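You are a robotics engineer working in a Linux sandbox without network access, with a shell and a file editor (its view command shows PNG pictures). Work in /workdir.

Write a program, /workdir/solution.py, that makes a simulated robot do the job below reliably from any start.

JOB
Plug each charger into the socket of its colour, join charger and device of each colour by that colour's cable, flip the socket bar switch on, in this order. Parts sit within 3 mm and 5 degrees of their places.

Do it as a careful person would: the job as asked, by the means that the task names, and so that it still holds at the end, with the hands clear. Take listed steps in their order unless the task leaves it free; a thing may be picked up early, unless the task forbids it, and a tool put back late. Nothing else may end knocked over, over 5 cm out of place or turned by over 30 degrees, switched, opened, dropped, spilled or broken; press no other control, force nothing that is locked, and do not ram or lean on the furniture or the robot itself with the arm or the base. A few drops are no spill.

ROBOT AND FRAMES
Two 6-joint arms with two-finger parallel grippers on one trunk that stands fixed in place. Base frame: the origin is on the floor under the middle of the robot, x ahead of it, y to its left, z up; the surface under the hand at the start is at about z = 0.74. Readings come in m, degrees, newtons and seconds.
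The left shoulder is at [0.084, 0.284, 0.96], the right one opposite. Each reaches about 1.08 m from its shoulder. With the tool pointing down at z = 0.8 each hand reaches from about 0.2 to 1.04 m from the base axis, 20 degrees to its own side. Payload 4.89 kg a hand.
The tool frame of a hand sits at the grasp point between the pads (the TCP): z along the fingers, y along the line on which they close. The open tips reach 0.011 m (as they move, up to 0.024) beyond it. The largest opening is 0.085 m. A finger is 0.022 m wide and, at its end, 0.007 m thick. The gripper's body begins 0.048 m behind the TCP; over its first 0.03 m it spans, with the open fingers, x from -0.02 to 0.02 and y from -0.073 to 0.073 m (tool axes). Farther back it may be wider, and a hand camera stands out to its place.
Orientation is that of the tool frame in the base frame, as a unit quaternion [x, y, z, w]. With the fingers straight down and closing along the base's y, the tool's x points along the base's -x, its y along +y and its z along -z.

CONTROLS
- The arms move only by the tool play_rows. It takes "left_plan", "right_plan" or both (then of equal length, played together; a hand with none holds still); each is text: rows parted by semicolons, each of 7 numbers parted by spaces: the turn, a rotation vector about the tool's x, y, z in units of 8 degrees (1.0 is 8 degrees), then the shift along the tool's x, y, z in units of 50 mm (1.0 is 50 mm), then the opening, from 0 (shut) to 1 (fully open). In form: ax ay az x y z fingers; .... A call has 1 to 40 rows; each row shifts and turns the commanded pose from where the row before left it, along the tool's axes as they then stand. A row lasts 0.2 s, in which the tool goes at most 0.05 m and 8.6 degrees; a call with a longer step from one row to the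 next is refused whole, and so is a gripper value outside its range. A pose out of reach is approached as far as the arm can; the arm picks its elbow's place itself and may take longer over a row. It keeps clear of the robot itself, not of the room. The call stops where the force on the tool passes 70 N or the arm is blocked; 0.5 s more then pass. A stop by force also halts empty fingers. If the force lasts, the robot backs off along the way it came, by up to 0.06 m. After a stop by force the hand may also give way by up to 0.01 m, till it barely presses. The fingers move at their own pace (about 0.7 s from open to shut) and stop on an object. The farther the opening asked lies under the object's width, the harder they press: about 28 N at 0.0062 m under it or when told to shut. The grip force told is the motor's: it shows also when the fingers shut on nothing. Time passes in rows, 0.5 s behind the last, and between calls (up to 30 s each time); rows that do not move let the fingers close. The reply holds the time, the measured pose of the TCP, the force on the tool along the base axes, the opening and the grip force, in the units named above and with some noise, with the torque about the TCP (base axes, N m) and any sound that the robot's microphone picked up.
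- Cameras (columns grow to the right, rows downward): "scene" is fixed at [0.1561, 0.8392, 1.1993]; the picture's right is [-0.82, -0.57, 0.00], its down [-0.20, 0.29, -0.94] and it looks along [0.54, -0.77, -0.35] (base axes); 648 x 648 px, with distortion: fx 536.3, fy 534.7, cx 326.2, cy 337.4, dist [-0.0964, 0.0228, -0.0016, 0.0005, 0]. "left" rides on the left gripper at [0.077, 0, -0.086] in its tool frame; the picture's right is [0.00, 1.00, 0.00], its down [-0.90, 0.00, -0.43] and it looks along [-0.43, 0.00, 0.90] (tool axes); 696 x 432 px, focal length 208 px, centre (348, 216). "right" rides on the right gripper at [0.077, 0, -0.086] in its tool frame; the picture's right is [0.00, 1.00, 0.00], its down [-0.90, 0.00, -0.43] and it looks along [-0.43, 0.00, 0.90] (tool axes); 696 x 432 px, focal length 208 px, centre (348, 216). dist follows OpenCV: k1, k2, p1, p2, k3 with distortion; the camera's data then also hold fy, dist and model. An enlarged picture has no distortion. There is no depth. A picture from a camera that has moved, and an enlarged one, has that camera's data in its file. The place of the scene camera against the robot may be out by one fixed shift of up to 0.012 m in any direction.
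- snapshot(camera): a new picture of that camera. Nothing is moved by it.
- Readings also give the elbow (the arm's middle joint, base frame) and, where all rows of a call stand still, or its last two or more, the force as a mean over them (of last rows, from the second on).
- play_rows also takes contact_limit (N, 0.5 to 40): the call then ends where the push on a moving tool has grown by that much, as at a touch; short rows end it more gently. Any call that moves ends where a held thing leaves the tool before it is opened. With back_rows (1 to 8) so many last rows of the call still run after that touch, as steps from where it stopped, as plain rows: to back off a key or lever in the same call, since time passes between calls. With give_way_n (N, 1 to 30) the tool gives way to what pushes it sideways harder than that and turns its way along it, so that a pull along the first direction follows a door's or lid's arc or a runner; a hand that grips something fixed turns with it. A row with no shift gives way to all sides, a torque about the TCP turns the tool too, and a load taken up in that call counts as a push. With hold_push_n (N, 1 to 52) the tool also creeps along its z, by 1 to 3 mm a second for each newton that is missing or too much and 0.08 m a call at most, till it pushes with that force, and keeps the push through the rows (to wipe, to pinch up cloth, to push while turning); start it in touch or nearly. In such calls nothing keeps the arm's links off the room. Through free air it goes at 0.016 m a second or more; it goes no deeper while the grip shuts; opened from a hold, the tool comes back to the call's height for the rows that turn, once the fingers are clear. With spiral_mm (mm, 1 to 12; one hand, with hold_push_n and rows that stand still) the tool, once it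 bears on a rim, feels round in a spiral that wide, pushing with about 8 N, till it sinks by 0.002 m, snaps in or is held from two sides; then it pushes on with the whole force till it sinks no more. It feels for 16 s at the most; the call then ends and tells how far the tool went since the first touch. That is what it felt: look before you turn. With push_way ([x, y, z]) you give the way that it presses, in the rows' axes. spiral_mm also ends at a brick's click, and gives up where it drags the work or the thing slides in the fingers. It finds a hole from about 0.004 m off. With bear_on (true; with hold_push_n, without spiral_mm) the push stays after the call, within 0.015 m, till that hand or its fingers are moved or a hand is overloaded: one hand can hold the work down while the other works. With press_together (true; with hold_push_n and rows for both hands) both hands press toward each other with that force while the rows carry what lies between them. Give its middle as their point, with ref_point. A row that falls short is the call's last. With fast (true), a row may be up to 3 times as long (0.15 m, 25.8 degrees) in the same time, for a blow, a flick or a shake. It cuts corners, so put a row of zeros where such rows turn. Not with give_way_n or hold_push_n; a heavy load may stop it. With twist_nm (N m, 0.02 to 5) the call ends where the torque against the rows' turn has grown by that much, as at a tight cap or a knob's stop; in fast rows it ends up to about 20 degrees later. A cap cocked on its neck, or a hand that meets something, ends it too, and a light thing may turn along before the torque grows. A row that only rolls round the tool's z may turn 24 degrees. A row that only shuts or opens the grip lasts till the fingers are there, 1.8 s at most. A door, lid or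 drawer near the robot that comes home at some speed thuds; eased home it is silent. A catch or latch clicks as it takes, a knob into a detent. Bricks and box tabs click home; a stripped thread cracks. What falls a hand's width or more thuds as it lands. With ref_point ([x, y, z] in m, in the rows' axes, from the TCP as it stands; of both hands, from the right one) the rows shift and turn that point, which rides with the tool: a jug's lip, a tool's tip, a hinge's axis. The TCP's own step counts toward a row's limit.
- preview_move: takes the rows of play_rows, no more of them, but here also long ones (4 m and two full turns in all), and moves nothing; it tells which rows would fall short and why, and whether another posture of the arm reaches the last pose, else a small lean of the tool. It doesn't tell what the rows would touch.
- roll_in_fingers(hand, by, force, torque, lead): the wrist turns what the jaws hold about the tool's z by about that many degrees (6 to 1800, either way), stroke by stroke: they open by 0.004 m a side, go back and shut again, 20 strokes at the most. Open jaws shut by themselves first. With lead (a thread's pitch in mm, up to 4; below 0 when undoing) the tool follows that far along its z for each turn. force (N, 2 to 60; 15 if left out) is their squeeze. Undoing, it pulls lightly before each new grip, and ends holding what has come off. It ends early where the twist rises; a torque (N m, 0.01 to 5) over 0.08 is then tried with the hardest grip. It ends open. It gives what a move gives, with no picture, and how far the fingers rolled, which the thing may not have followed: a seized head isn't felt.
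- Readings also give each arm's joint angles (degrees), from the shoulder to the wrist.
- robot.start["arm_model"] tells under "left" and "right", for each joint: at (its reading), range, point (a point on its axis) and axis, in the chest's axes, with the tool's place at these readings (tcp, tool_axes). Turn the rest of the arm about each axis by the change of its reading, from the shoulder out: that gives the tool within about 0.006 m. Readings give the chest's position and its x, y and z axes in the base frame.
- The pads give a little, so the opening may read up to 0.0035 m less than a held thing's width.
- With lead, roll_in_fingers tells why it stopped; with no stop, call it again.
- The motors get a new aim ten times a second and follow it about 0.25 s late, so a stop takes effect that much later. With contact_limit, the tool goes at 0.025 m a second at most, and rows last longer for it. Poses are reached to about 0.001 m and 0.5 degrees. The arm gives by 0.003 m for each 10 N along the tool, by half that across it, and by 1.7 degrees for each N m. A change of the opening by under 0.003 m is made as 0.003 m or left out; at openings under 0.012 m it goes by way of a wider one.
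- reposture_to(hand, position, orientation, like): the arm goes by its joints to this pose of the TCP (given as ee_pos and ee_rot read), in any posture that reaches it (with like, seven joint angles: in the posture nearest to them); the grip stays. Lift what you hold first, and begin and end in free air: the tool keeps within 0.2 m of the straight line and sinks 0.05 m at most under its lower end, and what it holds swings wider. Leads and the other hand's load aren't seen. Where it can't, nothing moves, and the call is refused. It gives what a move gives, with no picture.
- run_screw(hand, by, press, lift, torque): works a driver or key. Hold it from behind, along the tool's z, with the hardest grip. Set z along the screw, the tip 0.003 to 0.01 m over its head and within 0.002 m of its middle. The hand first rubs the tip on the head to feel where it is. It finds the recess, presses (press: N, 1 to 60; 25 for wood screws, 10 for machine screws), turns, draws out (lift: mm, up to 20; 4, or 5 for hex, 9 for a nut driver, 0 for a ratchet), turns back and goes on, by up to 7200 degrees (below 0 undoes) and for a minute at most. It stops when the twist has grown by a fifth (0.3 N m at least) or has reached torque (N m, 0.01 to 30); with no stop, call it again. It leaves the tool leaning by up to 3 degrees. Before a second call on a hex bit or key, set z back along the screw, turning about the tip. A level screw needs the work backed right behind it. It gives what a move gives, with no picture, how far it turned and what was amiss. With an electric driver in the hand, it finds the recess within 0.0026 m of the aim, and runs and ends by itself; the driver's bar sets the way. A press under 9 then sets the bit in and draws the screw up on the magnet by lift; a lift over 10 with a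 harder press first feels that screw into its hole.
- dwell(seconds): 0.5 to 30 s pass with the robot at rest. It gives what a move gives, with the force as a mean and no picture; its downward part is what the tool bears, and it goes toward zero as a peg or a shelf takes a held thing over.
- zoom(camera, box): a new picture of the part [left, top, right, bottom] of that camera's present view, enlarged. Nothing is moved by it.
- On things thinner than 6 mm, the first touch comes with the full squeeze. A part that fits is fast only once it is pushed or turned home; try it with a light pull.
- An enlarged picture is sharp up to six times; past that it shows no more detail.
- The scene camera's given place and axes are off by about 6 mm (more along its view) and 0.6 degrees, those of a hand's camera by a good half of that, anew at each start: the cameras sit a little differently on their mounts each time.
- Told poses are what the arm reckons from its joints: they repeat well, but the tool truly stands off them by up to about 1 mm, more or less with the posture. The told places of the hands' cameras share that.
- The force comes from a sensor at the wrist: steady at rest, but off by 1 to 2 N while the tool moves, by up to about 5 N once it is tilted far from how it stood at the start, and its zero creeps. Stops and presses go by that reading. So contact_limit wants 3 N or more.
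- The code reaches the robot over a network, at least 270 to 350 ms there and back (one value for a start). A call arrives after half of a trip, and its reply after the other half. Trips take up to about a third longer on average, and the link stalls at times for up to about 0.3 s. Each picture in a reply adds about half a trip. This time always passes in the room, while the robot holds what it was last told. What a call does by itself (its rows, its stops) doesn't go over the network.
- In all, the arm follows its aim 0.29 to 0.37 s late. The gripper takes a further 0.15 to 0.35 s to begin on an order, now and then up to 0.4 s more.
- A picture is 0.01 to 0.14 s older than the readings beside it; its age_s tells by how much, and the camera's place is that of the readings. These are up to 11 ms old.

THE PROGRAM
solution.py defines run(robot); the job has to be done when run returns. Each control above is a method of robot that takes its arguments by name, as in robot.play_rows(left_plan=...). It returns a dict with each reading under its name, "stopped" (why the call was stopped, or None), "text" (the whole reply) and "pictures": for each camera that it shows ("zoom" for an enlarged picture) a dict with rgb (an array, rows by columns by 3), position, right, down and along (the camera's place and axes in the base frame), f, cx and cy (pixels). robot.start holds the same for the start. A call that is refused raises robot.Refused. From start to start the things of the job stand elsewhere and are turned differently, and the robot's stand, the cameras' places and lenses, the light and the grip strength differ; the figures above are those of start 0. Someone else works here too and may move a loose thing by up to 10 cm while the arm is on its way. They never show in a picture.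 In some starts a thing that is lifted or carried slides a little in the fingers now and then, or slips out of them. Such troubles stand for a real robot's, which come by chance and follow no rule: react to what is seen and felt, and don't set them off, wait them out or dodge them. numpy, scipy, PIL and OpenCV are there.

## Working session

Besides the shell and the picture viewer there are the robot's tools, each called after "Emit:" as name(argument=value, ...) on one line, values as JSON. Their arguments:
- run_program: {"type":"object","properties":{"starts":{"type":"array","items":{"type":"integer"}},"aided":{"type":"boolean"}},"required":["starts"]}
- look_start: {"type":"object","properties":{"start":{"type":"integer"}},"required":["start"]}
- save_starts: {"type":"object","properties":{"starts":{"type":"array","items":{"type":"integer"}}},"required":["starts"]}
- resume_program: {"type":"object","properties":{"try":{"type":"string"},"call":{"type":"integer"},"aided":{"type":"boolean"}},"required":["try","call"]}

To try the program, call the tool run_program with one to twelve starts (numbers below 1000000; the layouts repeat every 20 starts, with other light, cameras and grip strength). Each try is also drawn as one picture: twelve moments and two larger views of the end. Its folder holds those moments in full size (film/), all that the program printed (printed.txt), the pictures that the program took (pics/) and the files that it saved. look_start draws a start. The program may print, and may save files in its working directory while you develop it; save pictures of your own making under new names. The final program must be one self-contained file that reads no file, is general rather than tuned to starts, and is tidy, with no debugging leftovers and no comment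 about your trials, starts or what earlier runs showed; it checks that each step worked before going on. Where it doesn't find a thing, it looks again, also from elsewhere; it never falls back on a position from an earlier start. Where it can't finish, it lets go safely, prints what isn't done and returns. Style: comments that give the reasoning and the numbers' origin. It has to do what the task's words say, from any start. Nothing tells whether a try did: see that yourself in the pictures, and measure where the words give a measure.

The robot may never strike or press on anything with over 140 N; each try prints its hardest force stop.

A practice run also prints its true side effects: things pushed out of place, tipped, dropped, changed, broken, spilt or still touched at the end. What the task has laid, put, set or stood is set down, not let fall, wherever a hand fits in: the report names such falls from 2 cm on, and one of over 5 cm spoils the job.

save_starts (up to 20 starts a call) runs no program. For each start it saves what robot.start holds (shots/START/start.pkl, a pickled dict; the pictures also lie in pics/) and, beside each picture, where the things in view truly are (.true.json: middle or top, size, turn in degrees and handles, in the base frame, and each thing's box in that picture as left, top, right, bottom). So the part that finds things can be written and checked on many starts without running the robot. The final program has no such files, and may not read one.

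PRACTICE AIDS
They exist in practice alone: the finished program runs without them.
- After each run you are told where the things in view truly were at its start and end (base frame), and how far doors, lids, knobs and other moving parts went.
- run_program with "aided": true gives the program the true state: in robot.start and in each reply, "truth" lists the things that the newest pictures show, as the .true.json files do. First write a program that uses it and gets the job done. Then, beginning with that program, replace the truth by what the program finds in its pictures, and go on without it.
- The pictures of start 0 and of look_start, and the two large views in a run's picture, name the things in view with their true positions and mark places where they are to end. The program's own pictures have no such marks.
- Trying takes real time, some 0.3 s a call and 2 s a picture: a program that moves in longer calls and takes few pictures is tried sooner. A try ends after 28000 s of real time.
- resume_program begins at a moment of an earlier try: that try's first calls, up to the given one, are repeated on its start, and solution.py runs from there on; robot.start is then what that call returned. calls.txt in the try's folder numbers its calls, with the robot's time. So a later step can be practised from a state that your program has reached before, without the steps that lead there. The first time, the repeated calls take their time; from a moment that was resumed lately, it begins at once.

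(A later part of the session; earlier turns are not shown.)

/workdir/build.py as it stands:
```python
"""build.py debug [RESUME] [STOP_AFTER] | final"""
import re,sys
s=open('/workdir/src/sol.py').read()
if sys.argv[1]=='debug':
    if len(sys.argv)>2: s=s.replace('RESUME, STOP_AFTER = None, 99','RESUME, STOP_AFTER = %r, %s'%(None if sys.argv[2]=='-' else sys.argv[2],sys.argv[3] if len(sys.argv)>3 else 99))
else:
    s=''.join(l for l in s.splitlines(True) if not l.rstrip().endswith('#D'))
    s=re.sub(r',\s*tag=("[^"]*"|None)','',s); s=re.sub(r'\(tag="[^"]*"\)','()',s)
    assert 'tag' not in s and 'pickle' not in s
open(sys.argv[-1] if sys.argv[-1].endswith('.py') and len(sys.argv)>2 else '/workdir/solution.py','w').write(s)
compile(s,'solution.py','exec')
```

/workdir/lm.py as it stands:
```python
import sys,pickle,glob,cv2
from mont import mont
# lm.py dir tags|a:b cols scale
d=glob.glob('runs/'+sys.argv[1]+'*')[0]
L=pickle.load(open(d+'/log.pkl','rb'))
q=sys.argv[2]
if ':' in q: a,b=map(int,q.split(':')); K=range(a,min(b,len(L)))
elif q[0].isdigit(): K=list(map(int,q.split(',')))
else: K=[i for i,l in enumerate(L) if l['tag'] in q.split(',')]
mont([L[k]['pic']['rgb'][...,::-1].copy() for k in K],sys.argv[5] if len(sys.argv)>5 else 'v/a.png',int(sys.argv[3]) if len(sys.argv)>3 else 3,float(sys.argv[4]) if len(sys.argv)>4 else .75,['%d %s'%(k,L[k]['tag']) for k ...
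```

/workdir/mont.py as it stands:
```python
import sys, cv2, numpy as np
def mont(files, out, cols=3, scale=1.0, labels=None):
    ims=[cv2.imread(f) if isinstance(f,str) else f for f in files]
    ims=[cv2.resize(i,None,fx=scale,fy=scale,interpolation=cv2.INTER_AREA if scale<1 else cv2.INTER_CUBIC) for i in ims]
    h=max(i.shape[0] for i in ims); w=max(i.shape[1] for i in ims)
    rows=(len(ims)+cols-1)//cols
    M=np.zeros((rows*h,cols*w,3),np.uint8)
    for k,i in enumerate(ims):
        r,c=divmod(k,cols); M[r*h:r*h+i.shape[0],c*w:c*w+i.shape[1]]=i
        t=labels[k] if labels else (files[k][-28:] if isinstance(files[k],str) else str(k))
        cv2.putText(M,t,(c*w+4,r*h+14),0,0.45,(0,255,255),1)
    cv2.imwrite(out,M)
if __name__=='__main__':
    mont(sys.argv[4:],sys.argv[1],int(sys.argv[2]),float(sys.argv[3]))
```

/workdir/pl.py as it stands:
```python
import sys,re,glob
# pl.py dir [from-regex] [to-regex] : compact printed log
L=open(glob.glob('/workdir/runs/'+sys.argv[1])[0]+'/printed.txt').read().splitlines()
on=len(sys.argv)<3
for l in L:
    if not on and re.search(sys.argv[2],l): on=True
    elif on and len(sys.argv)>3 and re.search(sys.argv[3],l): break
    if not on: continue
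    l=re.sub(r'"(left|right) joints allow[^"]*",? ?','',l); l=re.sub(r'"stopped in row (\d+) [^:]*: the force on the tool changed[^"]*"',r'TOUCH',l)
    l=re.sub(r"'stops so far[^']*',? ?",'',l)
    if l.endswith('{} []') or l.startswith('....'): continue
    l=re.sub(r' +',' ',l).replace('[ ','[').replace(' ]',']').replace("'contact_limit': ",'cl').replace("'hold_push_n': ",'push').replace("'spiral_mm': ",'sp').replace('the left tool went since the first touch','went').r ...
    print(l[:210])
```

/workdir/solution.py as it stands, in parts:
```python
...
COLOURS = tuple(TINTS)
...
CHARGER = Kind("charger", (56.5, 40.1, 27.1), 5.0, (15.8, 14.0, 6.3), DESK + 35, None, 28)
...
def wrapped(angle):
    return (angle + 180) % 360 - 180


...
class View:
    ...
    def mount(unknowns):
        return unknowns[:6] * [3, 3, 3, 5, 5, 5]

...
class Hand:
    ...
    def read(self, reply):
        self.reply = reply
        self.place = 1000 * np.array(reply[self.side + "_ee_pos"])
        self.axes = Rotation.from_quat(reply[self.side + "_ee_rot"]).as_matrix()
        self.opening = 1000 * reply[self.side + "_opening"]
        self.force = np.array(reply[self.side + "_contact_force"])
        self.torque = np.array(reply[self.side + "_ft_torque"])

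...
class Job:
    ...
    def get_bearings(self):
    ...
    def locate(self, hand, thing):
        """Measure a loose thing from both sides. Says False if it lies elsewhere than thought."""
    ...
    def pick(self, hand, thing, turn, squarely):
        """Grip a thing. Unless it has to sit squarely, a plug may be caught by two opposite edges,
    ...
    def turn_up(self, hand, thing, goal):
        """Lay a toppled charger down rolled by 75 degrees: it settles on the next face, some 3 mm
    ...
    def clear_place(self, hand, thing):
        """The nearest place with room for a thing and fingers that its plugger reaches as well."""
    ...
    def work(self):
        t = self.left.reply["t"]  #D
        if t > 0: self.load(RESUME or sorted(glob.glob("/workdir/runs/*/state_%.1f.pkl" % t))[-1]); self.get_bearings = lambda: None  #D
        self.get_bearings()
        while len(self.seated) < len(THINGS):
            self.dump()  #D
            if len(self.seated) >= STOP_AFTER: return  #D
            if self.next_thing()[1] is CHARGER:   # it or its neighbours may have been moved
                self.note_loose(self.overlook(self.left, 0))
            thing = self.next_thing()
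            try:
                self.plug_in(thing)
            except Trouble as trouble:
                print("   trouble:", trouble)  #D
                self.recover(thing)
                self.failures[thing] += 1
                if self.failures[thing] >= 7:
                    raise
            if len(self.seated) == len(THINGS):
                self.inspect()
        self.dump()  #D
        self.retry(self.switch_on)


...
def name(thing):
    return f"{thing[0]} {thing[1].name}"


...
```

Emit:
resume_program(try="029_start103", call=145)

```text
start 103: the program ran to its end; ended at 352 s after 45 calls; force stops 0; side effects: none; picture: runs/030_start103/film.png
truly, at the start (base frame, m): red charger middle [0.664, 0.311, 0.775], turned -179.0 degrees; green charger middle [0.666, 0.231, 0.775], turned -179.0 degrees; yellow charger middle [0.569, 0.31, 0.775], turned -179.0 degrees; purple charger middle [0.571, 0.23, 0.775], turned -179.0 degrees; red cable middle [0.634, -0.07, 0.746]; red wide plug middle [0.614, 0.094, 0.748], turned 91.0 degrees; red small plug middle [0.654, 0.093, 0.748], turned 88.0 degrees; green cable middle [0.55, -0.07, 0.746]; green wide plug middle [0.53, 0.094, 0.748], turned 91.0 degrees; green small plug middle [0.57, 0.093, 0.748], turned 87.0 degrees; yellow cable middle [0.634, -0.44, 0.746]; yellow wide plug middle [0.614, -0.276, 0.748], turned 91.0 degrees; yellow small plug middle [0.654, -0.277, 0.748], turned 89.0 degrees; purple cable middle [0.55, -0.44, 0.746]; purple wide plug middle [0.53, -0.276, 0.748], turned 91.0 degrees; purple small plug middle [0.57, -0.277, 0.748], turned 89.0 degrees
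truly, at the end (base frame, m): red charger middle [0.795, 0.362, 0.782], turned -71.0 degrees; green charger middle [0.795, 0.21, 0.782], turned -63.0 degrees; yellow charger middle [0.795, 0.134, 0.782], turned 100.0 degrees; purple charger middle [0.795, 0.286, 0.782], turned 90.0 degrees; red cable middle [0.634, -0.07, 0.746]; red wide plug middle [0.614, 0.094, 0.748], turned 99.0 degrees; red small plug middle [0.654, 0.093, 0.748], turned 94.0 degrees; green cable middle [0.55, -0.07, 0.746]; green wide plug middle [0.53, 0.094, 0.748], turned 100.0 degrees; green small plug middle [0.57, 0.093, 0.748], turned 94.0 degrees; yellow cable middle [0.634, -0.44, 0.746]; yellow wide plug middle [0.614, -0.276, 0.748], turned 91.0 degrees; yellow small plug middle [0.654, -0.277, 0.748], turned 89.0 degrees; purple cable middle [0.55, -0.44, 0.746]; purple wide plug middle [0.53, -0.276, 0.748], turned 91.0 degrees; purple small plug middle [0.57, -0.277, 0.748], turned 89.0 degrees
[ 0.  -1.8  0.4]
   missed left [ 330.  420. 1010.] [-0.3 -1.3 -3.4]
END False 4 351.7 {'red charger': 1, 'yellow charger': 1, 'green charger': 1, 'purple charger': 1} 
............................................................................................................................................................................................................................................................................................................................................................................................................................................................................................................................................................................................................................................................................................................................................................................................................................................................................................................................................................................................................................................................................................................................................................................................................................................................................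..............................................................................................................................................................................................................................................................................................................................................................................................................................................................................................................................................................................................................................................................................................................................................................................................................................................................................................................................................................................................................................................................................................................................................
```

```bash
cd /workdir && python3 pl.py 030_start103 | cut -c1-200 | head -60; python3 lm.py 030_start103 0:12 4 0.6
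```

```text
loose rw[614 93 748 90] yw[614 -277 748 89] gw[530 93 748 90] pw[530 -277 748 90] rs[654 92 748 90] ys[653 -277 748 90] gs[570 93 748 90] ps[569 -277 748 90] yc[650 161 761 5]
===== yellow charger 1 left t 261.1
 fit 3 lying [660.2 161.1 740.6 3.5 -0.2 -4.1] 0.33
 fit 3 slanted [664.9 161.9 741.2 3.5 0.1 2.9] 0.50
 fit 3 slanted [649.8 161. 760.2 3.3 0.6 -89.7] 0.87
 print 2.0
 fit 7 lying [645.8 156.7 774.9 2.6 -5.3 -2.3] 0.47
 fit 7 slanted [646.1 154.9 771.2 3.3 1.1 13.3] 0.40
 fit 7 slanted [650.2 161. 760.1 3.4 0.8 -89.6] 0.89
 print 2.3
 l t 290.1 [651.1 151. 785.7] [93.5 20. -0.1] F [0.4 0.7 0.4] o 68.5 {cl8} []
 closed 56.0 [651.1 150.9 786.1] [93.5 20. -0.1]
 carry [650.5 161.1 637. 249.] 809.55
 l t 301.2 [649.3 267.7 795.8] [57.4 -55.1 0.1] F [0.4 -3.2 2.1] o 56.0 {cl5} [TOUCH]
 fit 10 lying [637. 250. 776.5 -33.4 0 1.6] 0.92
 print 18.6
 l t 316.8 [636.2 250.1 789.8] [-33.5 0 -0.1] F [0.2 -0.7 0.2] o 51.9 {cl8} []
 closed 40.0 [636.1 250.1 789.9] [-33.5 -0.1 -0.1]
 carry [636.8 249.6 705.4 133.8] 799.55
 believed [705.3 133.7 799.1 0 -0.3 0.]
 fit 11 held [705.7 134. 797. -0.3 0.3 0.] 0.96
 held [-1.2 0.4 0 -0.3 0.5 0.] 0.96
 l t 326.0 [751. 133.7 796.1] [0.3 -0.5 -0.1] F [0. -0.2 -0.6] o 40.0 {cl8} []
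 believed [761.3 134. 781. 0.1 0.3 0.]
 fit 12 held [763.3 133.9 778.8 0.2 0.1 0.] 0.97
 held [0.2 0 0. 0.2 -0.1 0.] 0.97
 l t 331.4 [769.4 134.4 793.8] [0.3 -0.3 -0.1] F [-0.7 0 -0.9] o 40.0 {cl4} [TOUCH]
 tip t [-1.2 1.1 -0.3] 1 False [0.2 0.1 0.]
 l t 333.3 [769.5 134.5 794.1] [0.2 -0.8 0.1] F [-7.5 3. 1.1] o 40.0 {push9} []
 tip l [-1.2 1.1 -0.3] 7 False [0.1 -0.3 0.3]
 l t 339.8 [780.5 133.5 796.9] [0.1 -1.5 0.] F [-1.6 0.9 0.1] o 40.0 {push9, sp2} ['went: [0.0106, -0.0007, 0.0027]', 'stopped in row 2 (left hand): it sank and bears again, or is held from two sides;
 tip s [9.6 0 1.9] 2 False [0. -1. 0.1]
 l t 342.9 [786.3 133.8 796.3] [0.1 -2.3 0.2] F [-28.3 4.3 3.] o 40.0 {push28} ['heard: snap']
 tip p [15.2 0.4 0.7] 28 True [0. -1.8 0.4]
 missed left [330. 420. 1010.] [-0.3 -1.3 -3.4]
END False 4 351.7 {'red charger': 1, 'yellow charger': 1, 'green charger': 1, 'purple charger': 1} 
```

View /workdir/v/a.png

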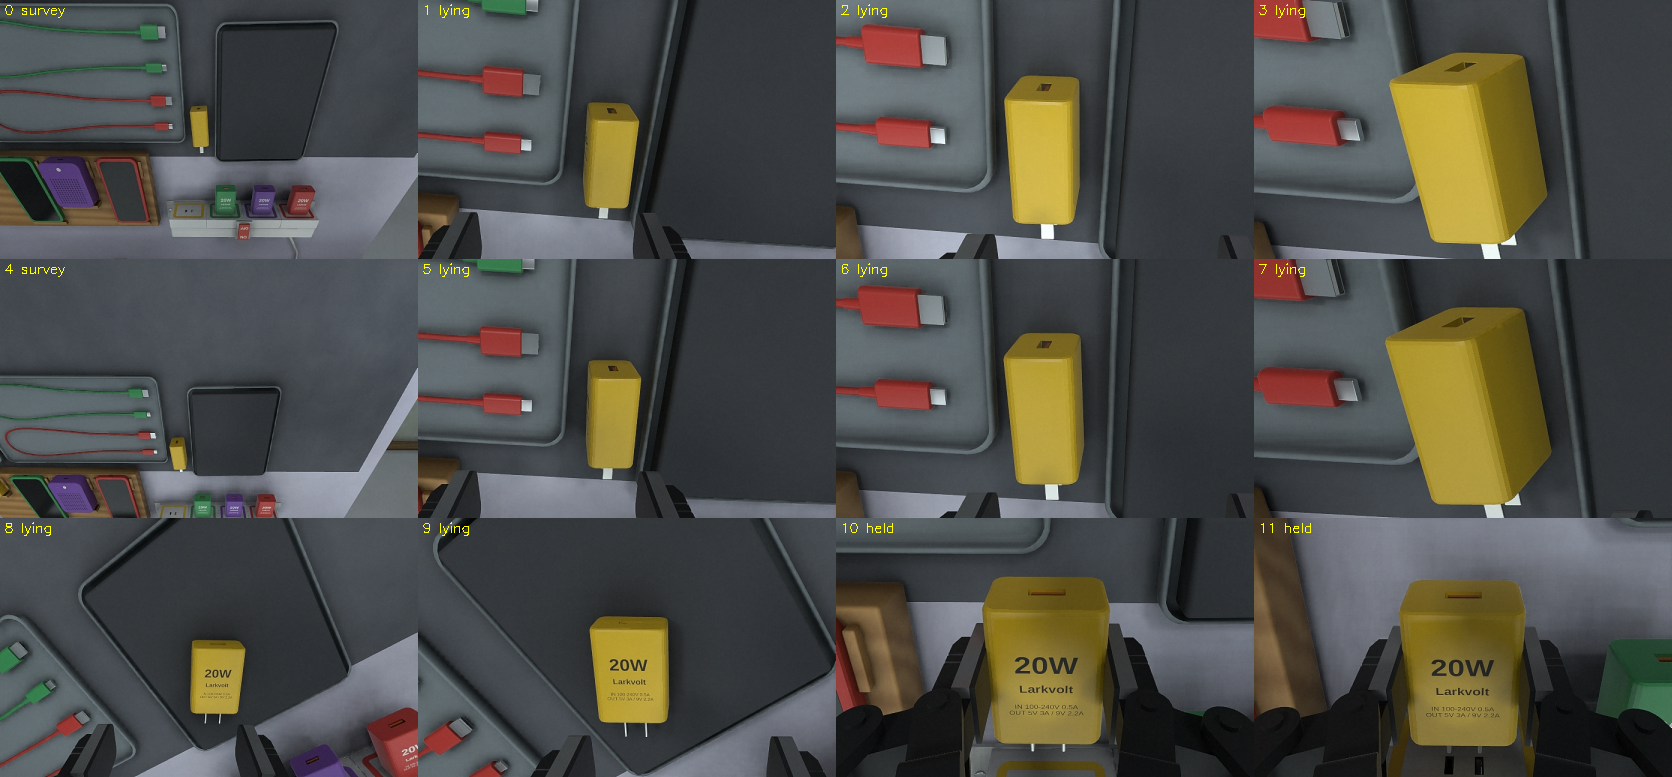

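```bash
cd /workdir && python3 build.py debug - 4 && python3 - <<'EOF'
s=open('/workdir/solution.py').read()
hook='''        self.get_bearings()
        rng = np.random.default_rng(int(abs(self.left.mount[0]) * 1e4))
        thing, hand, n = (COLOURS[rng.integers(4)], CHARGER), self.left, 1 + rng.integers(2)
        way = rng.choice([-1, 1])
        print("===== MESS", name(thing), n, way)
        for k in range(n):
            self.loose[thing][5] = 90
            goal = self.clear_place(hand, thing)
            self.loose[thing][5] = 0
            hand.asked = 62
            for _ in range(4):
                if self.locate(hand, thing): break
            self.loose[thing][5] = wrapped(self.loose[thing][5] + 180) if k else way * (179.9 - abs(self.loose[thing][5]))
            self.pick(hand, thing, 0, False)
            self.turn_up(hand, thing, goal)
        self.failures[thing] = 1
'''
assert s.count('        self.get_bearings()\n')==1
s=s.replace('        self.get_bearings()\n',hook)
open('/workdir/solution.py','w').write(s)
EOF
```

```text
(no output)
```

Emit:
run_program(starts=[87,53,47,110,105,98,61,74])

```text
start 87: the program ran to its end; ended at 1030 s after 481 calls; force stops 0; side effects: none; picture: runs/031_start87/film.png
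truly, at the start (base frame, m): red charger middle [0.708, 0.341, 0.775], turned 167.0 degrees; green charger middle [0.69, 0.263, 0.775], turned 167.0 degrees; yellow charger middle [0.615, 0.362, 0.775], turned 167.0 degrees; purple charger middle [0.597, 0.284, 0.775], turned 167.0 degrees; red cable middle [0.634, -0.02, 0.746]; red wide plug middle [0.614, 0.144, 0.748], turned 91.0 degrees; red small plug middle [0.654, 0.143, 0.748], turned 88.0 degrees; green cable middle [0.55, -0.02, 0.746]; green wide plug middle [0.53, 0.144, 0.748], turned 91.0 degrees; green small plug middle [0.57, 0.143, 0.748], turned 87.0 degrees; yellow cable middle [0.634, -0.39, 0.746]; yellow wide plug middle [0.614, -0.226, 0.748], turned 91.0 degrees; yellow small plug middle [0.654, -0.227, 0.748], turned 89.0 degrees; purple cable middle [0.55, -0.39, 0.746]; purple wide plug middle [0.53, -0.226, 0.748], turned 91.0 degrees; purple small plug middle [0.57, -0.227, 0.748], turned 89.0 degrees
truly, at the end (base frame, m): red charger middle [0.795, 0.412, 0.782], turned -52.0 degrees; green charger middle [0.795, 0.26, 0.781], turned -5.0 degrees; yellow charger middle [0.597, 0.529, 0.76], turned -143.0 degrees; purple charger middle [0.795, 0.336, 0.781], turned -6.0 degrees; red cable middle [0.634, -0.02, 0.746]; red wide plug middle [0.614, 0.144, 0.748], turned 91.0 degrees; red small plug middle [0.654, 0.143, 0.748], turned 88.0 degrees; green cable middle [0.55, -0.02, 0.746]; green wide plug middle [0.53, 0.144, 0.748], turned 91.0 degrees; green small plug middle [0.57, 0.143, 0.748], turned 87.0 degrees; yellow cable middle [0.634, -0.39, 0.746]; yellow wide plug middle [0.614, -0.226, 0.748], turned 91.0 degrees; yellow small plug middle [0.654, -0.227, 0.748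], turned 89.0 degrees; purple cable middle [0.55, -0.39, 0.746]; purple wide plug middle [0.53, -0.226, 0.748], turned 91.0 degrees; purple small plug middle [0.57, -0.227, 0.748], turned 89.0 degrees
 wide plug, green wide plug, purple wide plug, red small plug, yellow small plug, green small plug, purple small plug, switch.
END False 3 1030.0 {'yellow charger': 7} 
.............................................................................................................................................................................................................................................................................................................................................................................................................................................................................................................................................................................................................................................................................................................................................................................................................................................................................................................................................................................................................................................................................................................................................................................................................................................................................................................................................................................................................................................................................................................................................................................................................................................................................................................................................................................................................................................................................................................................................................................................................................................................................................................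.............................................................................................................................................................................................................................................................................................................

start 53: the program ran to its end; ended at 449 s after 213 calls; force stops 0; side effects: none; picture: runs/031_start53/film.png
truly, at the start (base frame, m): red charger middle [0.714, 0.306, 0.775], turned -177.0 degrees; green charger middle [0.718, 0.226, 0.775], turned -177.0 degrees; yellow charger middle [0.619, 0.301, 0.775], turned -177.0 degrees; purple charger middle [0.623, 0.221, 0.775], turned -177.0 degrees; red cable middle [0.684, -0.07, 0.746]; red wide plug middle [0.664, 0.094, 0.748], turned 91.0 degrees; red small plug middle [0.704, 0.093, 0.748], turned 88.0 degrees; green cable middle [0.6, -0.07, 0.746]; green wide plug middle [0.58, 0.094, 0.748], turned 91.0 degrees; green small plug middle [0.62, 0.093, 0.748], turned 87.0 degrees; yellow cable middle [0.684, -0.44, 0.746]; yellow wide plug middle [0.664, -0.276, 0.748], turned 91.0 degrees; yellow small plug middle [0.704, -0.277, 0.748], turned 89.0 degrees; purple cable middle [0.6, -0.44, 0.746]; purple wide plug middle [0.58, -0.276, 0.748], turned 91.0 degrees; purple small plug middle [0.62, -0.277, 0.748], turned 89.0 degrees
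truly, at the end (base frame, m): red charger middle [0.845, 0.362, 0.782], turned 146.0 degrees; green charger middle [0.845, 0.21, 0.781], turned -59.0 degrees; yellow charger middle [0.845, 0.134, 0.782], turned 99.0 degrees; purple charger middle [0.845, 0.286, 0.782], turned 135.0 degrees; red cable middle [0.684, -0.07, 0.746]; red wide plug middle [0.664, 0.094, 0.748], turned 91.0 degrees; red small plug middle [0.704, 0.093, 0.748], turned 88.0 degrees; green cable middle [0.6, -0.07, 0.746]; green wide plug middle [0.58, 0.094, 0.748], turned 91.0 degrees; green small plug middle [0.62, 0.093, 0.748], turned 87.0 degrees; yellow cable middle [0.684, -0.44, 0.746]; yellow wide plug middle [0.664, -0.276, 0.748], turned 91.0 degrees; yellow small plug middle [0.704, -0.277, 0.748], turned 89.0 degrees; purple cable middle [0.6, -0.44, 0.746]; purple wide plug middle [0.58, -0.276, 0.748], turned 91.0 degrees; purple small plug middle [0.62, -0.277, 0.748], turned 89.0 degrees
h_n': 28} ['heard: snap']
   tip p [15.7  0.2  0.6] 26 True [ 0.4 -1.9  0.5]
   missed left [ 330.  420. 1010.] [-2.  -2.3 -4.8]
END False 4 449.0 {'green charger': 1} 
...............................................................................................................................................................................................................................................................................................................................................................................................................................................................................................................................................................................................................................................................................................................................................................................................................................................................................................................................................................................................................................................................................................................................................................................................................................................................................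...........................................................................................................................................................................................................................................................................................................................................................................................................................................................................................................................................................................................................................................................................................................................................................................................................................................................................................................................................................................................................................................................................................................................................

start 47: the program ran to its end; ended at 472 s after 225 calls; force stops 0; side effects: none; picture: runs/031_start47/film.png
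truly, at the start (base frame, m): red charger middle [0.708, 0.341, 0.775], turned 167.0 degrees; green charger middle [0.69, 0.263, 0.775], turned 167.0 degrees; yellow charger middle [0.615, 0.362, 0.775], turned 167.0 degrees; purple charger middle [0.597, 0.284, 0.775], turned 167.0 degrees; red cable middle [0.634, -0.02, 0.746]; red wide plug middle [0.614, 0.144, 0.748], turned 91.0 degrees; red small plug middle [0.654, 0.143, 0.748], turned 88.0 degrees; green cable middle [0.55, -0.02, 0.746]; green wide plug middle [0.53, 0.144, 0.748], turned 91.0 degrees; green small plug middle [0.57, 0.143, 0.748], turned 87.0 degrees; yellow cable middle [0.634, -0.39, 0.746]; yellow wide plug middle [0.614, -0.226, 0.748], turned 91.0 degrees; yellow small plug middle [0.654, -0.227, 0.748], turned 89.0 degrees; purple cable middle [0.55, -0.39, 0.746]; purple wide plug middle [0.53, -0.226, 0.748], turned 91.0 degrees; purple small plug middle [0.57, -0.227, 0.748], turned 89.0 degrees
truly, at the end (base frame, m): red charger middle [0.795, 0.412, 0.782], turned -57.0 degrees; green charger middle [0.795, 0.26, 0.782], turned -97.0 degrees; yellow charger middle [0.795, 0.184, 0.782], turned -17.0 degrees; purple charger middle [0.795, 0.336, 0.782], turned 87.0 degrees; red cable middle [0.634, -0.02, 0.746]; red wide plug middle [0.614, 0.144, 0.748], turned 91.0 degrees; red small plug middle [0.654, 0.143, 0.748], turned 88.0 degrees; green cable middle [0.55, -0.02, 0.746]; green wide plug middle [0.53, 0.144, 0.748], turned 91.0 degrees; green small plug middle [0.57, 0.143, 0.748], turned 87.0 degrees; yellow cable middle [0.634, -0.39, 0.746]; yellow wide plug middle [0.614, -0.226, 0.748], turned 91.0 degrees; yellow small plug middle [0.654, -0.227, 0.748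], turned 89.0 degrees; purple cable middle [0.55, -0.39, 0.746]; purple wide plug middle [0.53, -0.226, 0.748], turned 91.0 degrees; purple small plug middle [0.57, -0.227, 0.748], turned 89.0 degrees
_n': 28} ['heard: snap']
   tip p [16.7  0.1 -0.5] 27 True [ 0.3 -1.3  0.2]
   missed left [ 330.  420. 1010.] [-0.7 -0.8 -3.9]
END False 4 471.4 {'yellow charger': 2} 
.............................................................................................................................................................................................................................................................................................................................................................................................................................................................................................................................................................................................................................................................................................................................................................................................................................................................................................................................................................................................................................................................................................................................................................................................................................................................................................................................................................................................................................................................................................................................................................................................................................................................................................................................................................................................................................................................................................................................................................................................................................................................................................................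.............................................................................................................................................................................................................................................................................................................

start 110: the program ran to its end; ended at 441 s after 210 calls; force stops 0; side effects: none; picture: runs/031_start110/film.png
truly, at the start (base frame, m): red charger middle [0.823, 0.279, 0.775], turned 178.0 degrees; green charger middle [0.82, 0.199, 0.775], turned 178.0 degrees; yellow charger middle [0.728, 0.282, 0.775], turned 178.0 degrees; purple charger middle [0.725, 0.202, 0.775], turned 178.0 degrees; red cable middle [0.734, -0.07, 0.746]; red wide plug middle [0.714, 0.094, 0.748], turned 91.0 degrees; red small plug middle [0.754, 0.093, 0.748], turned 88.0 degrees; green cable middle [0.65, -0.07, 0.746]; green wide plug middle [0.63, 0.094, 0.748], turned 91.0 degrees; green small plug middle [0.67, 0.093, 0.748], turned 87.0 degrees; yellow cable middle [0.734, -0.44, 0.746]; yellow wide plug middle [0.714, -0.276, 0.748], turned 91.0 degrees; yellow small plug middle [0.754, -0.277, 0.748], turned 89.0 degrees; purple cable middle [0.65, -0.44, 0.746]; purple wide plug middle [0.63, -0.276, 0.748], turned 91.0 degrees; purple small plug middle [0.67, -0.277, 0.748], turned 89.0 degrees
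truly, at the end (base frame, m): red charger middle [0.895, 0.362, 0.782], turned 9.0 degrees; green charger middle [0.895, 0.21, 0.781], turned -5.0 degrees; yellow charger middle [0.895, 0.134, 0.782], turned 19.0 degrees; purple charger middle [0.895, 0.286, 0.781], turned -1.0 degrees; red cable middle [0.734, -0.07, 0.746]; red wide plug middle [0.714, 0.094, 0.748], turned 91.0 degrees; red small plug middle [0.754, 0.093, 0.748], turned 88.0 degrees; green cable middle [0.65, -0.07, 0.746]; green wide plug middle [0.63, 0.094, 0.748], turned 91.0 degrees; green small plug middle [0.67, 0.093, 0.748], turned 87.0 degrees; yellow cable middle [0.734, -0.44, 0.746]; yellow wide plug middle [0.714, -0.276, 0.748], turned 91.0 degrees; yellow small plug middle [0.754, -0.277, 0.748], turned 89.0 degrees; purple cable middle [0.65, -0.44, 0.746]; purple wide plug middle [0.63, -0.276, 0.748], turned 91.0 degrees; purple small plug middle [0.67, -0.277, 0.748], turned 89.0 degrees
h_n': 28} ['heard: snap']
   tip p [16.4  0.2 -1.2] 27 True [-0.  -1.3 -0.1]
   missed left [ 330.  420. 1010.] [-1.  -1.6 -6.7]
END False 4 440.4 {'green charger': 1} 
.................................................................................................................................................................................................................................................................................................................................................................................................................................................................................................................................................................................................................................................................................................................................................................................................................................................................................................................................................................................................................................................................................................................................................................................................................................................................................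.........................................................................................................................................................................................................................................................................................................................................................................................................................................................................................................................................................................................................................................................................................................................................................................................................................................................................................................................................................................................................................................................................................................................................

start 105: the program ran to its end; ended at 419 s after 208 calls; force stops 0; side effects: none; picture: runs/031_start105/film.png
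truly, at the start (base frame, m): red charger middle [0.607, 0.35, 0.775], turned -180.0 degrees; green charger middle [0.607, 0.27, 0.775], turned -180.0 degrees; yellow charger middle [0.512, 0.35, 0.775], turned -180.0 degrees; purple charger middle [0.512, 0.27, 0.775], turned 180.0 degrees; red cable middle [0.584, -0.02, 0.746]; red wide plug middle [0.564, 0.144, 0.748], turned 91.0 degrees; red small plug middle [0.604, 0.143, 0.748], turned 88.0 degrees; green cable middle [0.5, -0.02, 0.746]; green wide plug middle [0.48, 0.144, 0.748], turned 91.0 degrees; green small plug middle [0.52, 0.143, 0.748], turned 87.0 degrees; yellow cable middle [0.584, -0.39, 0.746]; yellow wide plug middle [0.564, -0.226, 0.748], turned 91.0 degrees; yellow small plug middle [0.604, -0.227, 0.748], turned 89.0 degrees; purple cable middle [0.5, -0.39, 0.746]; purple wide plug middle [0.48, -0.226, 0.748], turned 91.0 degrees; purple small plug middle [0.52, -0.227, 0.748], turned 89.0 degrees
truly, at the end (base frame, m): red charger middle [0.745, 0.412, 0.781], turned 0.0 degrees; green charger middle [0.745, 0.26, 0.782], turned 55.0 degrees; yellow charger middle [0.745, 0.184, 0.781], turned -18.0 degrees; purple charger middle [0.745, 0.336, 0.781], turned 13.0 degrees; red cable middle [0.584, -0.02, 0.746]; red wide plug middle [0.564, 0.144, 0.748], turned 91.0 degrees; red small plug middle [0.604, 0.143, 0.748], turned 88.0 degrees; green cable middle [0.5, -0.02, 0.746]; green wide plug middle [0.48, 0.144, 0.748], turned 91.0 degrees; green small plug middle [0.52, 0.143, 0.748], turned 87.0 degrees; yellow cable middle [0.584, -0.39, 0.746]; yellow wide plug middle [0.564, -0.226, 0.748], turned 91.0 degrees; yellow small plug middle [0.604, -0.227, 0.748],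 turned 89.0 degrees; purple cable middle [0.5, -0.39, 0.746]; purple wide plug middle [0.48, -0.226, 0.748], turned 91.0 degrees; purple small plug middle [0.52, -0.227, 0.748], turned 89.0 degrees
_n': 28} ['heard: snap']
   tip p [17.3 -0.7 -1.7] 26 True [ 0.1 -1.8  0.3]
   missed left [ 330.  420. 1010.] [-1.4 -1.  -5.1]
END False 4 418.7 {'purple charger': 2} 
................................................................................................................................................................................................................................................................................................................................................................................................................................................................................................................................................................................................................................................................................................................................................................................................................................................................................................................................................................................................................................................................................................................................................................................................................................................................................................................................................................................................................................................................................................................................................................................................................................................................................................................................................................................................................................................................................................................................................................................................................................................................................................................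..........................................................................................................................................................................................................................................................................................................

start 98: the program ran to its end; ended at 434 s after 212 calls; force stops 0; side effects: none; picture: runs/031_start98/film.png
truly, at the start (base frame, m): red charger middle [0.829, 0.291, 0.775], turned 171.0 degrees; green charger middle [0.817, 0.212, 0.775], turned 171.0 degrees; yellow charger middle [0.735, 0.306, 0.775], turned 171.0 degrees; purple charger middle [0.723, 0.227, 0.775], turned 171.0 degrees; red cable middle [0.734, -0.07, 0.746]; red wide plug middle [0.714, 0.094, 0.748], turned 91.0 degrees; red small plug middle [0.754, 0.093, 0.748], turned 88.0 degrees; green cable middle [0.65, -0.07, 0.746]; green wide plug middle [0.63, 0.094, 0.748], turned 91.0 degrees; green small plug middle [0.67, 0.093, 0.748], turned 87.0 degrees; yellow cable middle [0.734, -0.44, 0.746]; yellow wide plug middle [0.714, -0.276, 0.748], turned 91.0 degrees; yellow small plug middle [0.754, -0.277, 0.748], turned 89.0 degrees; purple cable middle [0.65, -0.44, 0.746]; purple wide plug middle [0.63, -0.276, 0.748], turned 91.0 degrees; purple small plug middle [0.67, -0.277, 0.748], turned 89.0 degrees
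truly, at the end (base frame, m): red charger middle [0.895, 0.362, 0.782], turned 71.0 degrees; green charger middle [0.895, 0.21, 0.782], turned 86.0 degrees; yellow charger middle [0.895, 0.134, 0.782], turned 76.0 degrees; purple charger middle [0.895, 0.286, 0.781], turned 0.0 degrees; red cable middle [0.734, -0.07, 0.746]; red wide plug middle [0.714, 0.094, 0.748], turned 91.0 degrees; red small plug middle [0.754, 0.093, 0.748], turned 88.0 degrees; green cable middle [0.65, -0.07, 0.746]; green wide plug middle [0.63, 0.094, 0.748], turned 91.0 degrees; green small plug middle [0.67, 0.093, 0.748], turned 87.0 degrees; yellow cable middle [0.734, -0.44, 0.746]; yellow wide plug middle [0.714, -0.276, 0.748], turned 91.0 degrees; yellow small plug middle [0.754, -0.277, 0.748], turned 89.0 degrees; purple cable middle [0.65, -0.44, 0.746]; purple wide plug middle [0.63, -0.276, 0.748], turned 91.0 degrees; purple small plug middle [0.67, -0.277, 0.748], turned 89.0 degrees
h_n': 28} ['heard: snap']
   tip p [16.9 -0.4 -1.3] 26 True [-0.3 -1.6  0.2]
   missed left [ 330.  420. 1010.] [-1.1  1.3 -5.6]
END False 4 434.4 {'green charger': 1} 
.................................................................................................................................................................................................................................................................................................................................................................................................................................................................................................................................................................................................................................................................................................................................................................................................................................................................................................................................................................................................................................................................................................................................................................................................................................................................................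.........................................................................................................................................................................................................................................................................................................................................................................................................................................................................................................................................................................................................................................................................................................................................................................................................................................................................................................................................................................................................................................................................................................................................

start 61: the program ran to its end; ended at 386 s after 181 calls; force stops 0; side effects: none; picture: runs/031_start61/film.png
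truly, at the start (base frame, m): red charger middle [0.669, 0.333, 0.775], turned 171.0 degrees; green charger middle [0.657, 0.254, 0.775], turned 171.0 degrees; yellow charger middle [0.575, 0.348, 0.775], turned 171.0 degrees; purple charger middle [0.563, 0.269, 0.775], turned 171.0 degrees; red cable middle [0.634, -0.02, 0.746]; red wide plug middle [0.614, 0.144, 0.748], turned 91.0 degrees; red small plug middle [0.654, 0.143, 0.748], turned 88.0 degrees; green cable middle [0.55, -0.02, 0.746]; green wide plug middle [0.53, 0.144, 0.748], turned 91.0 degrees; green small plug middle [0.57, 0.143, 0.748], turned 87.0 degrees; yellow cable middle [0.634, -0.39, 0.746]; yellow wide plug middle [0.614, -0.226, 0.748], turned 91.0 degrees; yellow small plug middle [0.654, -0.227, 0.748], turned 89.0 degrees; purple cable middle [0.55, -0.39, 0.746]; purple wide plug middle [0.53, -0.226, 0.748], turned 91.0 degrees; purple small plug middle [0.57, -0.227, 0.748], turned 89.0 degrees
truly, at the end (base frame, m): red charger middle [0.795, 0.412, 0.782], turned -89.0 degrees; green charger middle [0.795, 0.26, 0.782], turned 105.0 degrees; yellow charger middle [0.795, 0.184, 0.782], turned 76.0 degrees; purple charger middle [0.795, 0.336, 0.782], turned 87.0 degrees; red cable middle [0.634, -0.02, 0.746]; red wide plug middle [0.614, 0.144, 0.748], turned 91.0 degrees; red small plug middle [0.654, 0.143, 0.748], turned 88.0 degrees; green cable middle [0.55, -0.02, 0.746]; green wide plug middle [0.53, 0.144, 0.748], turned 91.0 degrees; green small plug middle [0.57, 0.143, 0.748], turned 87.0 degrees; yellow cable middle [0.634, -0.39, 0.746]; yellow wide plug middle [0.614, -0.226, 0.748], turned 91.0 degrees; yellow small plug middle [0.654, -0.227, 0.748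], turned 89.0 degrees; purple cable middle [0.55, -0.39, 0.746]; purple wide plug middle [0.53, -0.226, 0.748], turned 91.0 degrees; purple small plug middle [0.57, -0.227, 0.748], turned 89.0 degrees
ush_n': 28} ['heard: snap']
   tip p [16.5  0.3 -0.3] 29 True [ 0.2 -1.6  0.6]
   missed left [ 330.  420. 1010.] [-1.1 -0.3 -4.3]
END False 4 385.6 {'red charger': 1} 
.............................................................................................................................................................................................................................................................................................................................................................................................................................................................................................................................................................................................................................................................................................................................................................................................................................................................................................................................................................................................................................................................................................................................................................................................................................................................................................................................................................................................................................................................................................................................................................................................................................................................................................................................................................................................................................................................................................................................................................................................................................................................................................................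.............................................................................................................................................................................................................................................................................................................

start 74: the program ran to its end; ended at 131 s after 69 calls; force stops 0; side effects: none; picture: runs/031_start74/film.png
truly, at the start (base frame, m): red charger middle [0.776, 0.351, 0.775], turned 171.0 degrees; green charger middle [0.764, 0.272, 0.775], turned 171.0 degrees; yellow charger middle [0.682, 0.366, 0.775], turned 171.0 degrees; purple charger middle [0.67, 0.286, 0.775], turned 171.0 degrees; red cable middle [0.734, -0.02, 0.746]; red wide plug middle [0.714, 0.144, 0.748], turned 91.0 degrees; red small plug middle [0.754, 0.143, 0.748], turned 88.0 degrees; green cable middle [0.65, -0.02, 0.746]; green wide plug middle [0.63, 0.144, 0.748], turned 91.0 degrees; green small plug middle [0.67, 0.143, 0.748], turned 87.0 degrees; yellow cable middle [0.734, -0.39, 0.746]; yellow wide plug middle [0.714, -0.226, 0.748], turned 91.0 degrees; yellow small plug middle [0.754, -0.227, 0.748], turned 89.0 degrees; purple cable middle [0.65, -0.39, 0.746]; purple wide plug middle [0.63, -0.226, 0.748], turned 91.0 degrees; purple small plug middle [0.67, -0.227, 0.748], turned 89.0 degrees
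truly, at the end (base frame, m): red charger middle [0.776, 0.351, 0.775], turned 172.0 degrees; green charger middle [0.826, 0.454, 0.753], turned -58.0 degrees; yellow charger middle [0.682, 0.366, 0.775], turned 172.0 degrees; purple charger middle [0.67, 0.286, 0.775], turned 172.0 degrees; red cable middle [0.734, -0.02, 0.746]; red wide plug middle [0.714, 0.144, 0.748], turned 91.0 degrees; red small plug middle [0.754, 0.143, 0.748], turned 88.0 degrees; green cable middle [0.65, -0.02, 0.746]; green wide plug middle [0.63, 0.144, 0.748], turned 91.0 degrees; green small plug middle [0.67, 0.143, 0.748], turned 87.0 degrees; yellow cable middle [0.734, -0.39, 0.746]; yellow wide plug middle [0.714, -0.226, 0.748], turned 91.0 degrees; yellow small plug middle [0.754, -0.227, 0.748], turned 89.0 degrees; purple cable middle [0.65, -0.39, 0.746]; purple wide plug middle [0.63, -0.226, 0.748], turned 91.0 degrees; purple small plug middle [0.67, -0.227, 0.748], turned 89.0 degrees
ple wide plug, red small plug, yellow small plug, green small plug, purple small plug, switch.
   missed left [ 330.  420. 1010.] [ 1.  -1.8  1.1]
END False 0 130.5 {} 
............................................................................................................................................................................................................................................................................................................................................................................................................................................................................................................................................................................................................................................................................................................................................................................................................................................................................................................................................................................................................................................................................................................................................................................................................................................................................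..............................................................................................................................................................................................................................................................................................................................................................................................................................................................................................................................................................................................................................................................................................................................................................................................................................................................................................................................................................................................................................................................................................................................................
```

```bash
cd /workdir && for s in 53 47 110 105 98 61; do echo "#### $s"; python3 pl.py 031_start$s "MESS" | grep -E "=====|print|trouble|closed|elsewhere|not there" | cut -c1-70 | sed 's/\[.*//' | tr '\n' '|'; echo; done; echo; python3 pl.py 031_start74 "MESS" | cut -c1-170 | tail -22;  python3 pl.py 031_start87 "MESS" | grep -vE "^ l t|believed|held|tip|^loose" | cut -c1-130 | head -110
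```

```text
#### 53
===== MESS green charger 2 1| closed 56.0 | print 40.9| closed 56.0 |===== red charger 0 left t 161.0| closed 40.0 |===== green charger 1 left t 208.7| print 1.4| print 2.0| print 1.5| print 2.0| closed 56.0 | print 42.1| print 39.9| closed 56.0 | print 24.9| closed 40.0 |===== purple charger 0 left t 348.7| closed 40.0 |===== yellow charger 0 left t 396.1| closed 40.0 |
#### 47
===== MESS yellow charger 2 1| closed 56.099999999999994 | print 19.9| closed 56.099999999999994 |===== red charger 0 left t 163.4| closed 39.9 |===== green charger 0 left t 208.6| closed 39.9 |===== purple charger 0 left t 255.4| closed 39.9 |===== yellow charger 1 left t 303.1| print 1.0| print 1.2| print 1.0| print 1.2| closed 56.099999999999994 | trouble: it slipped out of the fingers|===== yellow charger 2 left t 337.6| print 0.8| print 1.2| closed 56.099999999999994 | print 22.1| print 20.5| closed 56.099999999999994 | print 14.2| closed 39.9 |
#### 110
===== MESS green charger 2 1| closed 55.9 | print 37.8| closed 55.9 |===== red charger 0 left t 172.3| closed 40.0 |===== yellow charger 0 left t 213.7| closed 40.0 |===== purple charger 0 left t 260.5| closed 40.0 |===== green charger 1 left t 302.8| print 1.5| print 1.2| print 1.5| print 1.2| closed 55.9 | print 41.6| print 41.6| closed 55.9 | print 21.3| closed 40.0 |
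#### 105
===== MESS purple charger 1 -1| closed 56.099999999999994 |===== red charger 0 left t 125.9| closed 39.9 |===== green charger 0 left t 173.9| closed 39.9 |===== yellow charger 0 left t 220.2| closed 39.9 |===== purple charger 1 left t 267.9| print 2.4| print 2.4| closed 56.099999999999994 | trouble: the left hand did not get where it was sent|===== purple charger 2 left t 314.6| elsewhere purple charger | print 32.1| print 32.2| closed 56.099999999999994 | print 28.7| closed 39.9 |
#### 98
===== MESS green charger 2 -1| closed 56.2 | print 1.5| closed 56.2 |===== red charger 0 left t 161.0| closed 40.2 |===== yellow charger 0 left t 208.1| closed 40.2 |===== purple charger 0 left t 260.0| closed 40.2 |===== green charger 1 left t 299.9| print 0.8| print 1.7| print 0.8| print 1.7| closed 56.2 | print 43.4| print 44.7| closed 56.2 | print 39.7| closed 40.2 |
#### 61
===== MESS red charger 1 1| closed 55.9 |===== red charger 1 left t 130.6| print 51.1| print 51.2| closed 55.9 | print 24.0| closed 40.099999999999994 |===== green charger 0 left t 230.7| closed 40.099999999999994 |===== yellow charger 0 left t 279.9| closed 40.099999999999994 |===== purple charger 0 left t 334.6| closed 40.099999999999994 |

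===== MESS green charger 1 1
 fit 29 lying [755.2 274.2 778.7 -8.7 -0.6 0.7] 0.93
 l t 110.0 [753.8 265.6 803.1] [81.2 19.9 -0.3] F [0.4 1.2 -0.2] o 68.4 {cl8} []
 closed 56.099999999999994 [754. 265.6 803.4] [81.2 19.9 -0.1]
 carry [755.4 274.2 753. 487.] 833.55
 l t 118.2 [767.9 498.1 848.9] [35.4 -51.5 -0.1] F [1. -2.2 0.3] o 56.1 {} ['left hand out of reach, approached as far as the arm can: row 24 (row 24: joint 3 at its end 
 missed left [770.6 499.6 848.4] [-2.7 -1.5 0.5]
 l t 120.2 [767. 498.6 830.6] [34.9 -52.4 -0.8] F [0.8 -1.8 0.2] o 56.1 {cl5} ['left hand out of reach, approached as far as the arm can: row 5 (row 5: joint 3 at its end
 l t 121.8 [767.2 498.6 826.4] [34.9 -52.5 -0.7] F [1.1 -2.4 0.2] o 56.1 {cl5} []
Stopped: the left hand did not get where it was sent. Not done: red charger, yellow charger, green charger, purple charger, red wide plug, yellow wide plug, green wide pl
 missed left [330. 420. 1010.] [1. -1.8 1.1]
END False 0 130.5 {} 
===== MESS yellow charger 2 -1
 elsewhere yellow charger [608.5 361.6 778.6 -12.3 0 0.]
 fit 30 lying [606.3 363.9 777.3 -12.5 -0.4 3.6] 0.77
 fit 30 slanted [606.3 363.9 777.3 -12.4 -0.5 3.6] 0.77
 fit 30 slanted [606.3 363.9 777.3 -12.4 -0.4 3.6] 0.77
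 closed 56.099999999999994 [607.9 372.7 801.8] [-102.4 20.1 0.2]
 carry [606.1 364. 588. 478.] 809.55
 fit 33 lying [589.4 468. 739.7 -49.9 -0.7 0.4] 0.38
 fit 33 slanted [585.6 471.9 739.7 -49.8 -0.4 -3.3] 0.42
 fit 33 slanted [585. 475.5 760.7 -50.2 -1.8 -89.3] 0.92
 print 1.7
 closed 56.099999999999994 [592.2 481.7 786.6] [-139.9 20.1 -0.1]
 carry [584.9 475.6 652. 523.] 809.55
 missed left [631.6 513.2 825.4] [21.7 8.3 9.8]
 missed left [633.9 511.3 860.] [12. 3.4 36.4]
===== red charger 0 left t 186.5
 fit 37 lying [699.6 342.7 776.1 -12.8 -1.2 -2.] 0.81
 fit 37 slanted [699.6 342.7 776.2 -12.8 -1.3 -2.1] 0.81
 closed 40.0 [699.7 342.8 789.4] [-12.7 -0.2 -0.]
 carry [699.6 342.8 706. 411.9] 799.55
 missed left [642.5 197.5 1080.] [-2.4 0.6 -0.7]
===== green charger 0 left t 238.5
 fit 42 lying [682.5 265. 776. -12.6 -0.6 1.] 0.92
 closed 40.0 [682.9 264.8 789.3] [-12.6 0 -0.1]
 carry [682.5 264.9 706. 259.9] 799.55
 missed left [642.5 197.5 1080.] [-3.4 0.7 -2.1]
===== yellow charger 1 left t 290.9
 fit 47 lying [609.9 506.8 772.7 -56.3 -1.1 -0.3] 0.19
 fit 47 slanted [607.7 506. 772.6 -59.3 -0.9 3.3] 0.43
 fit 47 slanted [613.6 504.5 760.4 -59.3 -1.4 -89.1] 0.96
 print 13.0
 fit 51 lying [617.7 496.5 741.1 -59. -0.9 -1.8] 0.36
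 fit 51 slanted [614.8 501.5 741.2 -59. -0.9 -0.6] 0.41
 fit 51 slanted [613.9 504.4 760.3 -59.1 -1.4 -89.2] 0.86
 print 12.2
 closed 56.099999999999994 [605.9 499.8 787.] [30.9 19.9 -0.1]
 carry [613.8 504.5 533. 481.] 809.55
 fit 54 lying [534.3 482.7 754.8 -47.9 -1.1 0.7] 0.89
 print 1.0
 print 0.7
 fit 57 lying [534.6 482.6 754.4 -47.9 -1.2 1.] 0.78
 fit 57 slanted [534.6 482.6 754.4 -47.9 -1.3 1.1] 0.78
 fit 57 slanted [534.6 482.6 754.4 -47.9 -1.3 1.1] 0.78
 print 1.0
 print 0.8
 closed 56.099999999999994 [541.5 488.7 778.3] [-137.8 19.8 -0.1]
 carry [534.6 482.6 593. 541.] 809.55
 fit 59 lying [592.3 530.4 739.8 -54.4 -0.3 -0.7] 0.38
 fit 59 slanted [589.3 535. 739.9 -54.4 0 1.7] 0.41
 fit 59 slanted [588.7 538.6 760.6 -54.7 -1. -89.6] 0.96
 print 13.0
 not there yellow charger
 fit 66 lying [594.4 541.2 748.1 -53.8 0.8 1.6] 0.30
 fit 66 slanted [590.8 538. 746.7 -54.4 -0.4 6.3] 0.39
 fit 66 slanted [588.8 538.7 760.7 -54.5 -0.8 -89.6] 0.88
 print 12.0
 trouble: the yellow charger could not be made out
===== purple charger 0 left t 423.6
 fit 70 lying [589.4 285.7 776.5 -12.7 -0.9 0.7] 0.95
 closed 40.0 [589.7 285.3 789.5] [-12.7 0 0.]
 carry [589.3 285.4 705.7 335.8] 799.55
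 missed left [642.5 197.5 1080.] [-2.3 0.6 -1.3]
===== yellow charger 2 left t 473.4
 fit 76 lying [596.4 539.9 768.7 -54.5 -0.2 -1.6] 0.34
 fit 76 slanted [592.8 545.6 771.1 -55. -1.6 -6.7] 0.43
 fit 76 slanted [590.8 540.5 761.4 -54.3 0.5 -76.2] 0.59
 fit 78 lying [590.2 535.4 740.5 -54.3 0 -0.5] 0.38
 fit 78 slanted [590.1 535.4 740.5 -54.3 0 -1.5] 0.38
 fit 78 slanted [588.9 538.4 760.7 -54.5 -0.9 -89.3] 0.94
 print 11.6
 fit 82 lying [593.1 531.1 741.3 -54.4 -0.5 -1.5] 0.37
 fit 82 slanted [589.7 535.5 741.4 -54.4 -0.2 -3.3] 0.42
 fit 82 slanted [588.8 538.4 760.5 -54.5 -0.9 -89.4] 0.86
 print 11.0
 closed 56.099999999999994 [581.2 532.6 786.9] [35.6 20.2 -0.1]
 carry [589. 538.1 530. 488.] 809.55
 not there yellow charger
 not there yellow charger
 fit 91 lying [528.5 487.7 754.8 -48.1 -0.8 0.9] 0.88
 print 1.0
 print 0.7
 fit 94 lying [528.5 487.9 755. -48.2 -1. 0.5] 0.94
 print 1.0
 print 0.8
 closed 56.099999999999994 [535.5 493.9 778.4] [-137.9 20.1 -0.2]
 carry [528.6 487.8 589. 544.] 809.55
 trouble: the yellow charger could not be made out
===== yellow charger 3 left t 602.0
 fit 98 lying [588.9 533.3 740. -54.4 -0.5 -0.8] 0.38
 fit 98 slanted [585.7 537.7 740. -54.4 -0.1 -1.7] 0.41
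 fit 98 slanted [585.2 541.4 760.5 -54.6 -1. -89.6] 0.95
 print 12.4
 fit 102 lying [589.5 533.9 741.4 -54.4 -0.5 -0.7] 0.41
 fit 102 slanted [586.3 538.4 741.4 -54.4 -0.3 -0.7] 0.41
 fit 102 slanted [585.2 541.1 760.1 -54.5 -0.9 -89.4] 0.87
 print 12.0
 closed 56.099999999999994 [577.2 535.9 786.2] [35.5 20.2 -0.]
 carry [585. 541.4 531. 487.] 809.55
 not there yellow charger
 fit 108 lying [530.8 487.4 754.5 -48.4 -0.8 0.8] 0.82
 fit 108 slanted [530.8 487.4 754.5 -48.4 -0.8 0.8] 0.82
 print 1.0
 print 0.7
 fit 111 lying [530.8 487.6 754.5 -48.5 -1. 0.8] 0.85
 fit 111 slanted [530.8 487.6 754.5 -48.5 -1.1 0.9] 0.85
 print 1.1
 print 0.7
 closed 56.099999999999994 [537.3 493.6 778.3] [-138.6 19.9 0.1]
 carry [530.7 487.7 591. 544.] 809.55
 fit 113 lying [581.3 543.8 775.2 -55.4 0 1.8] 0.34
```

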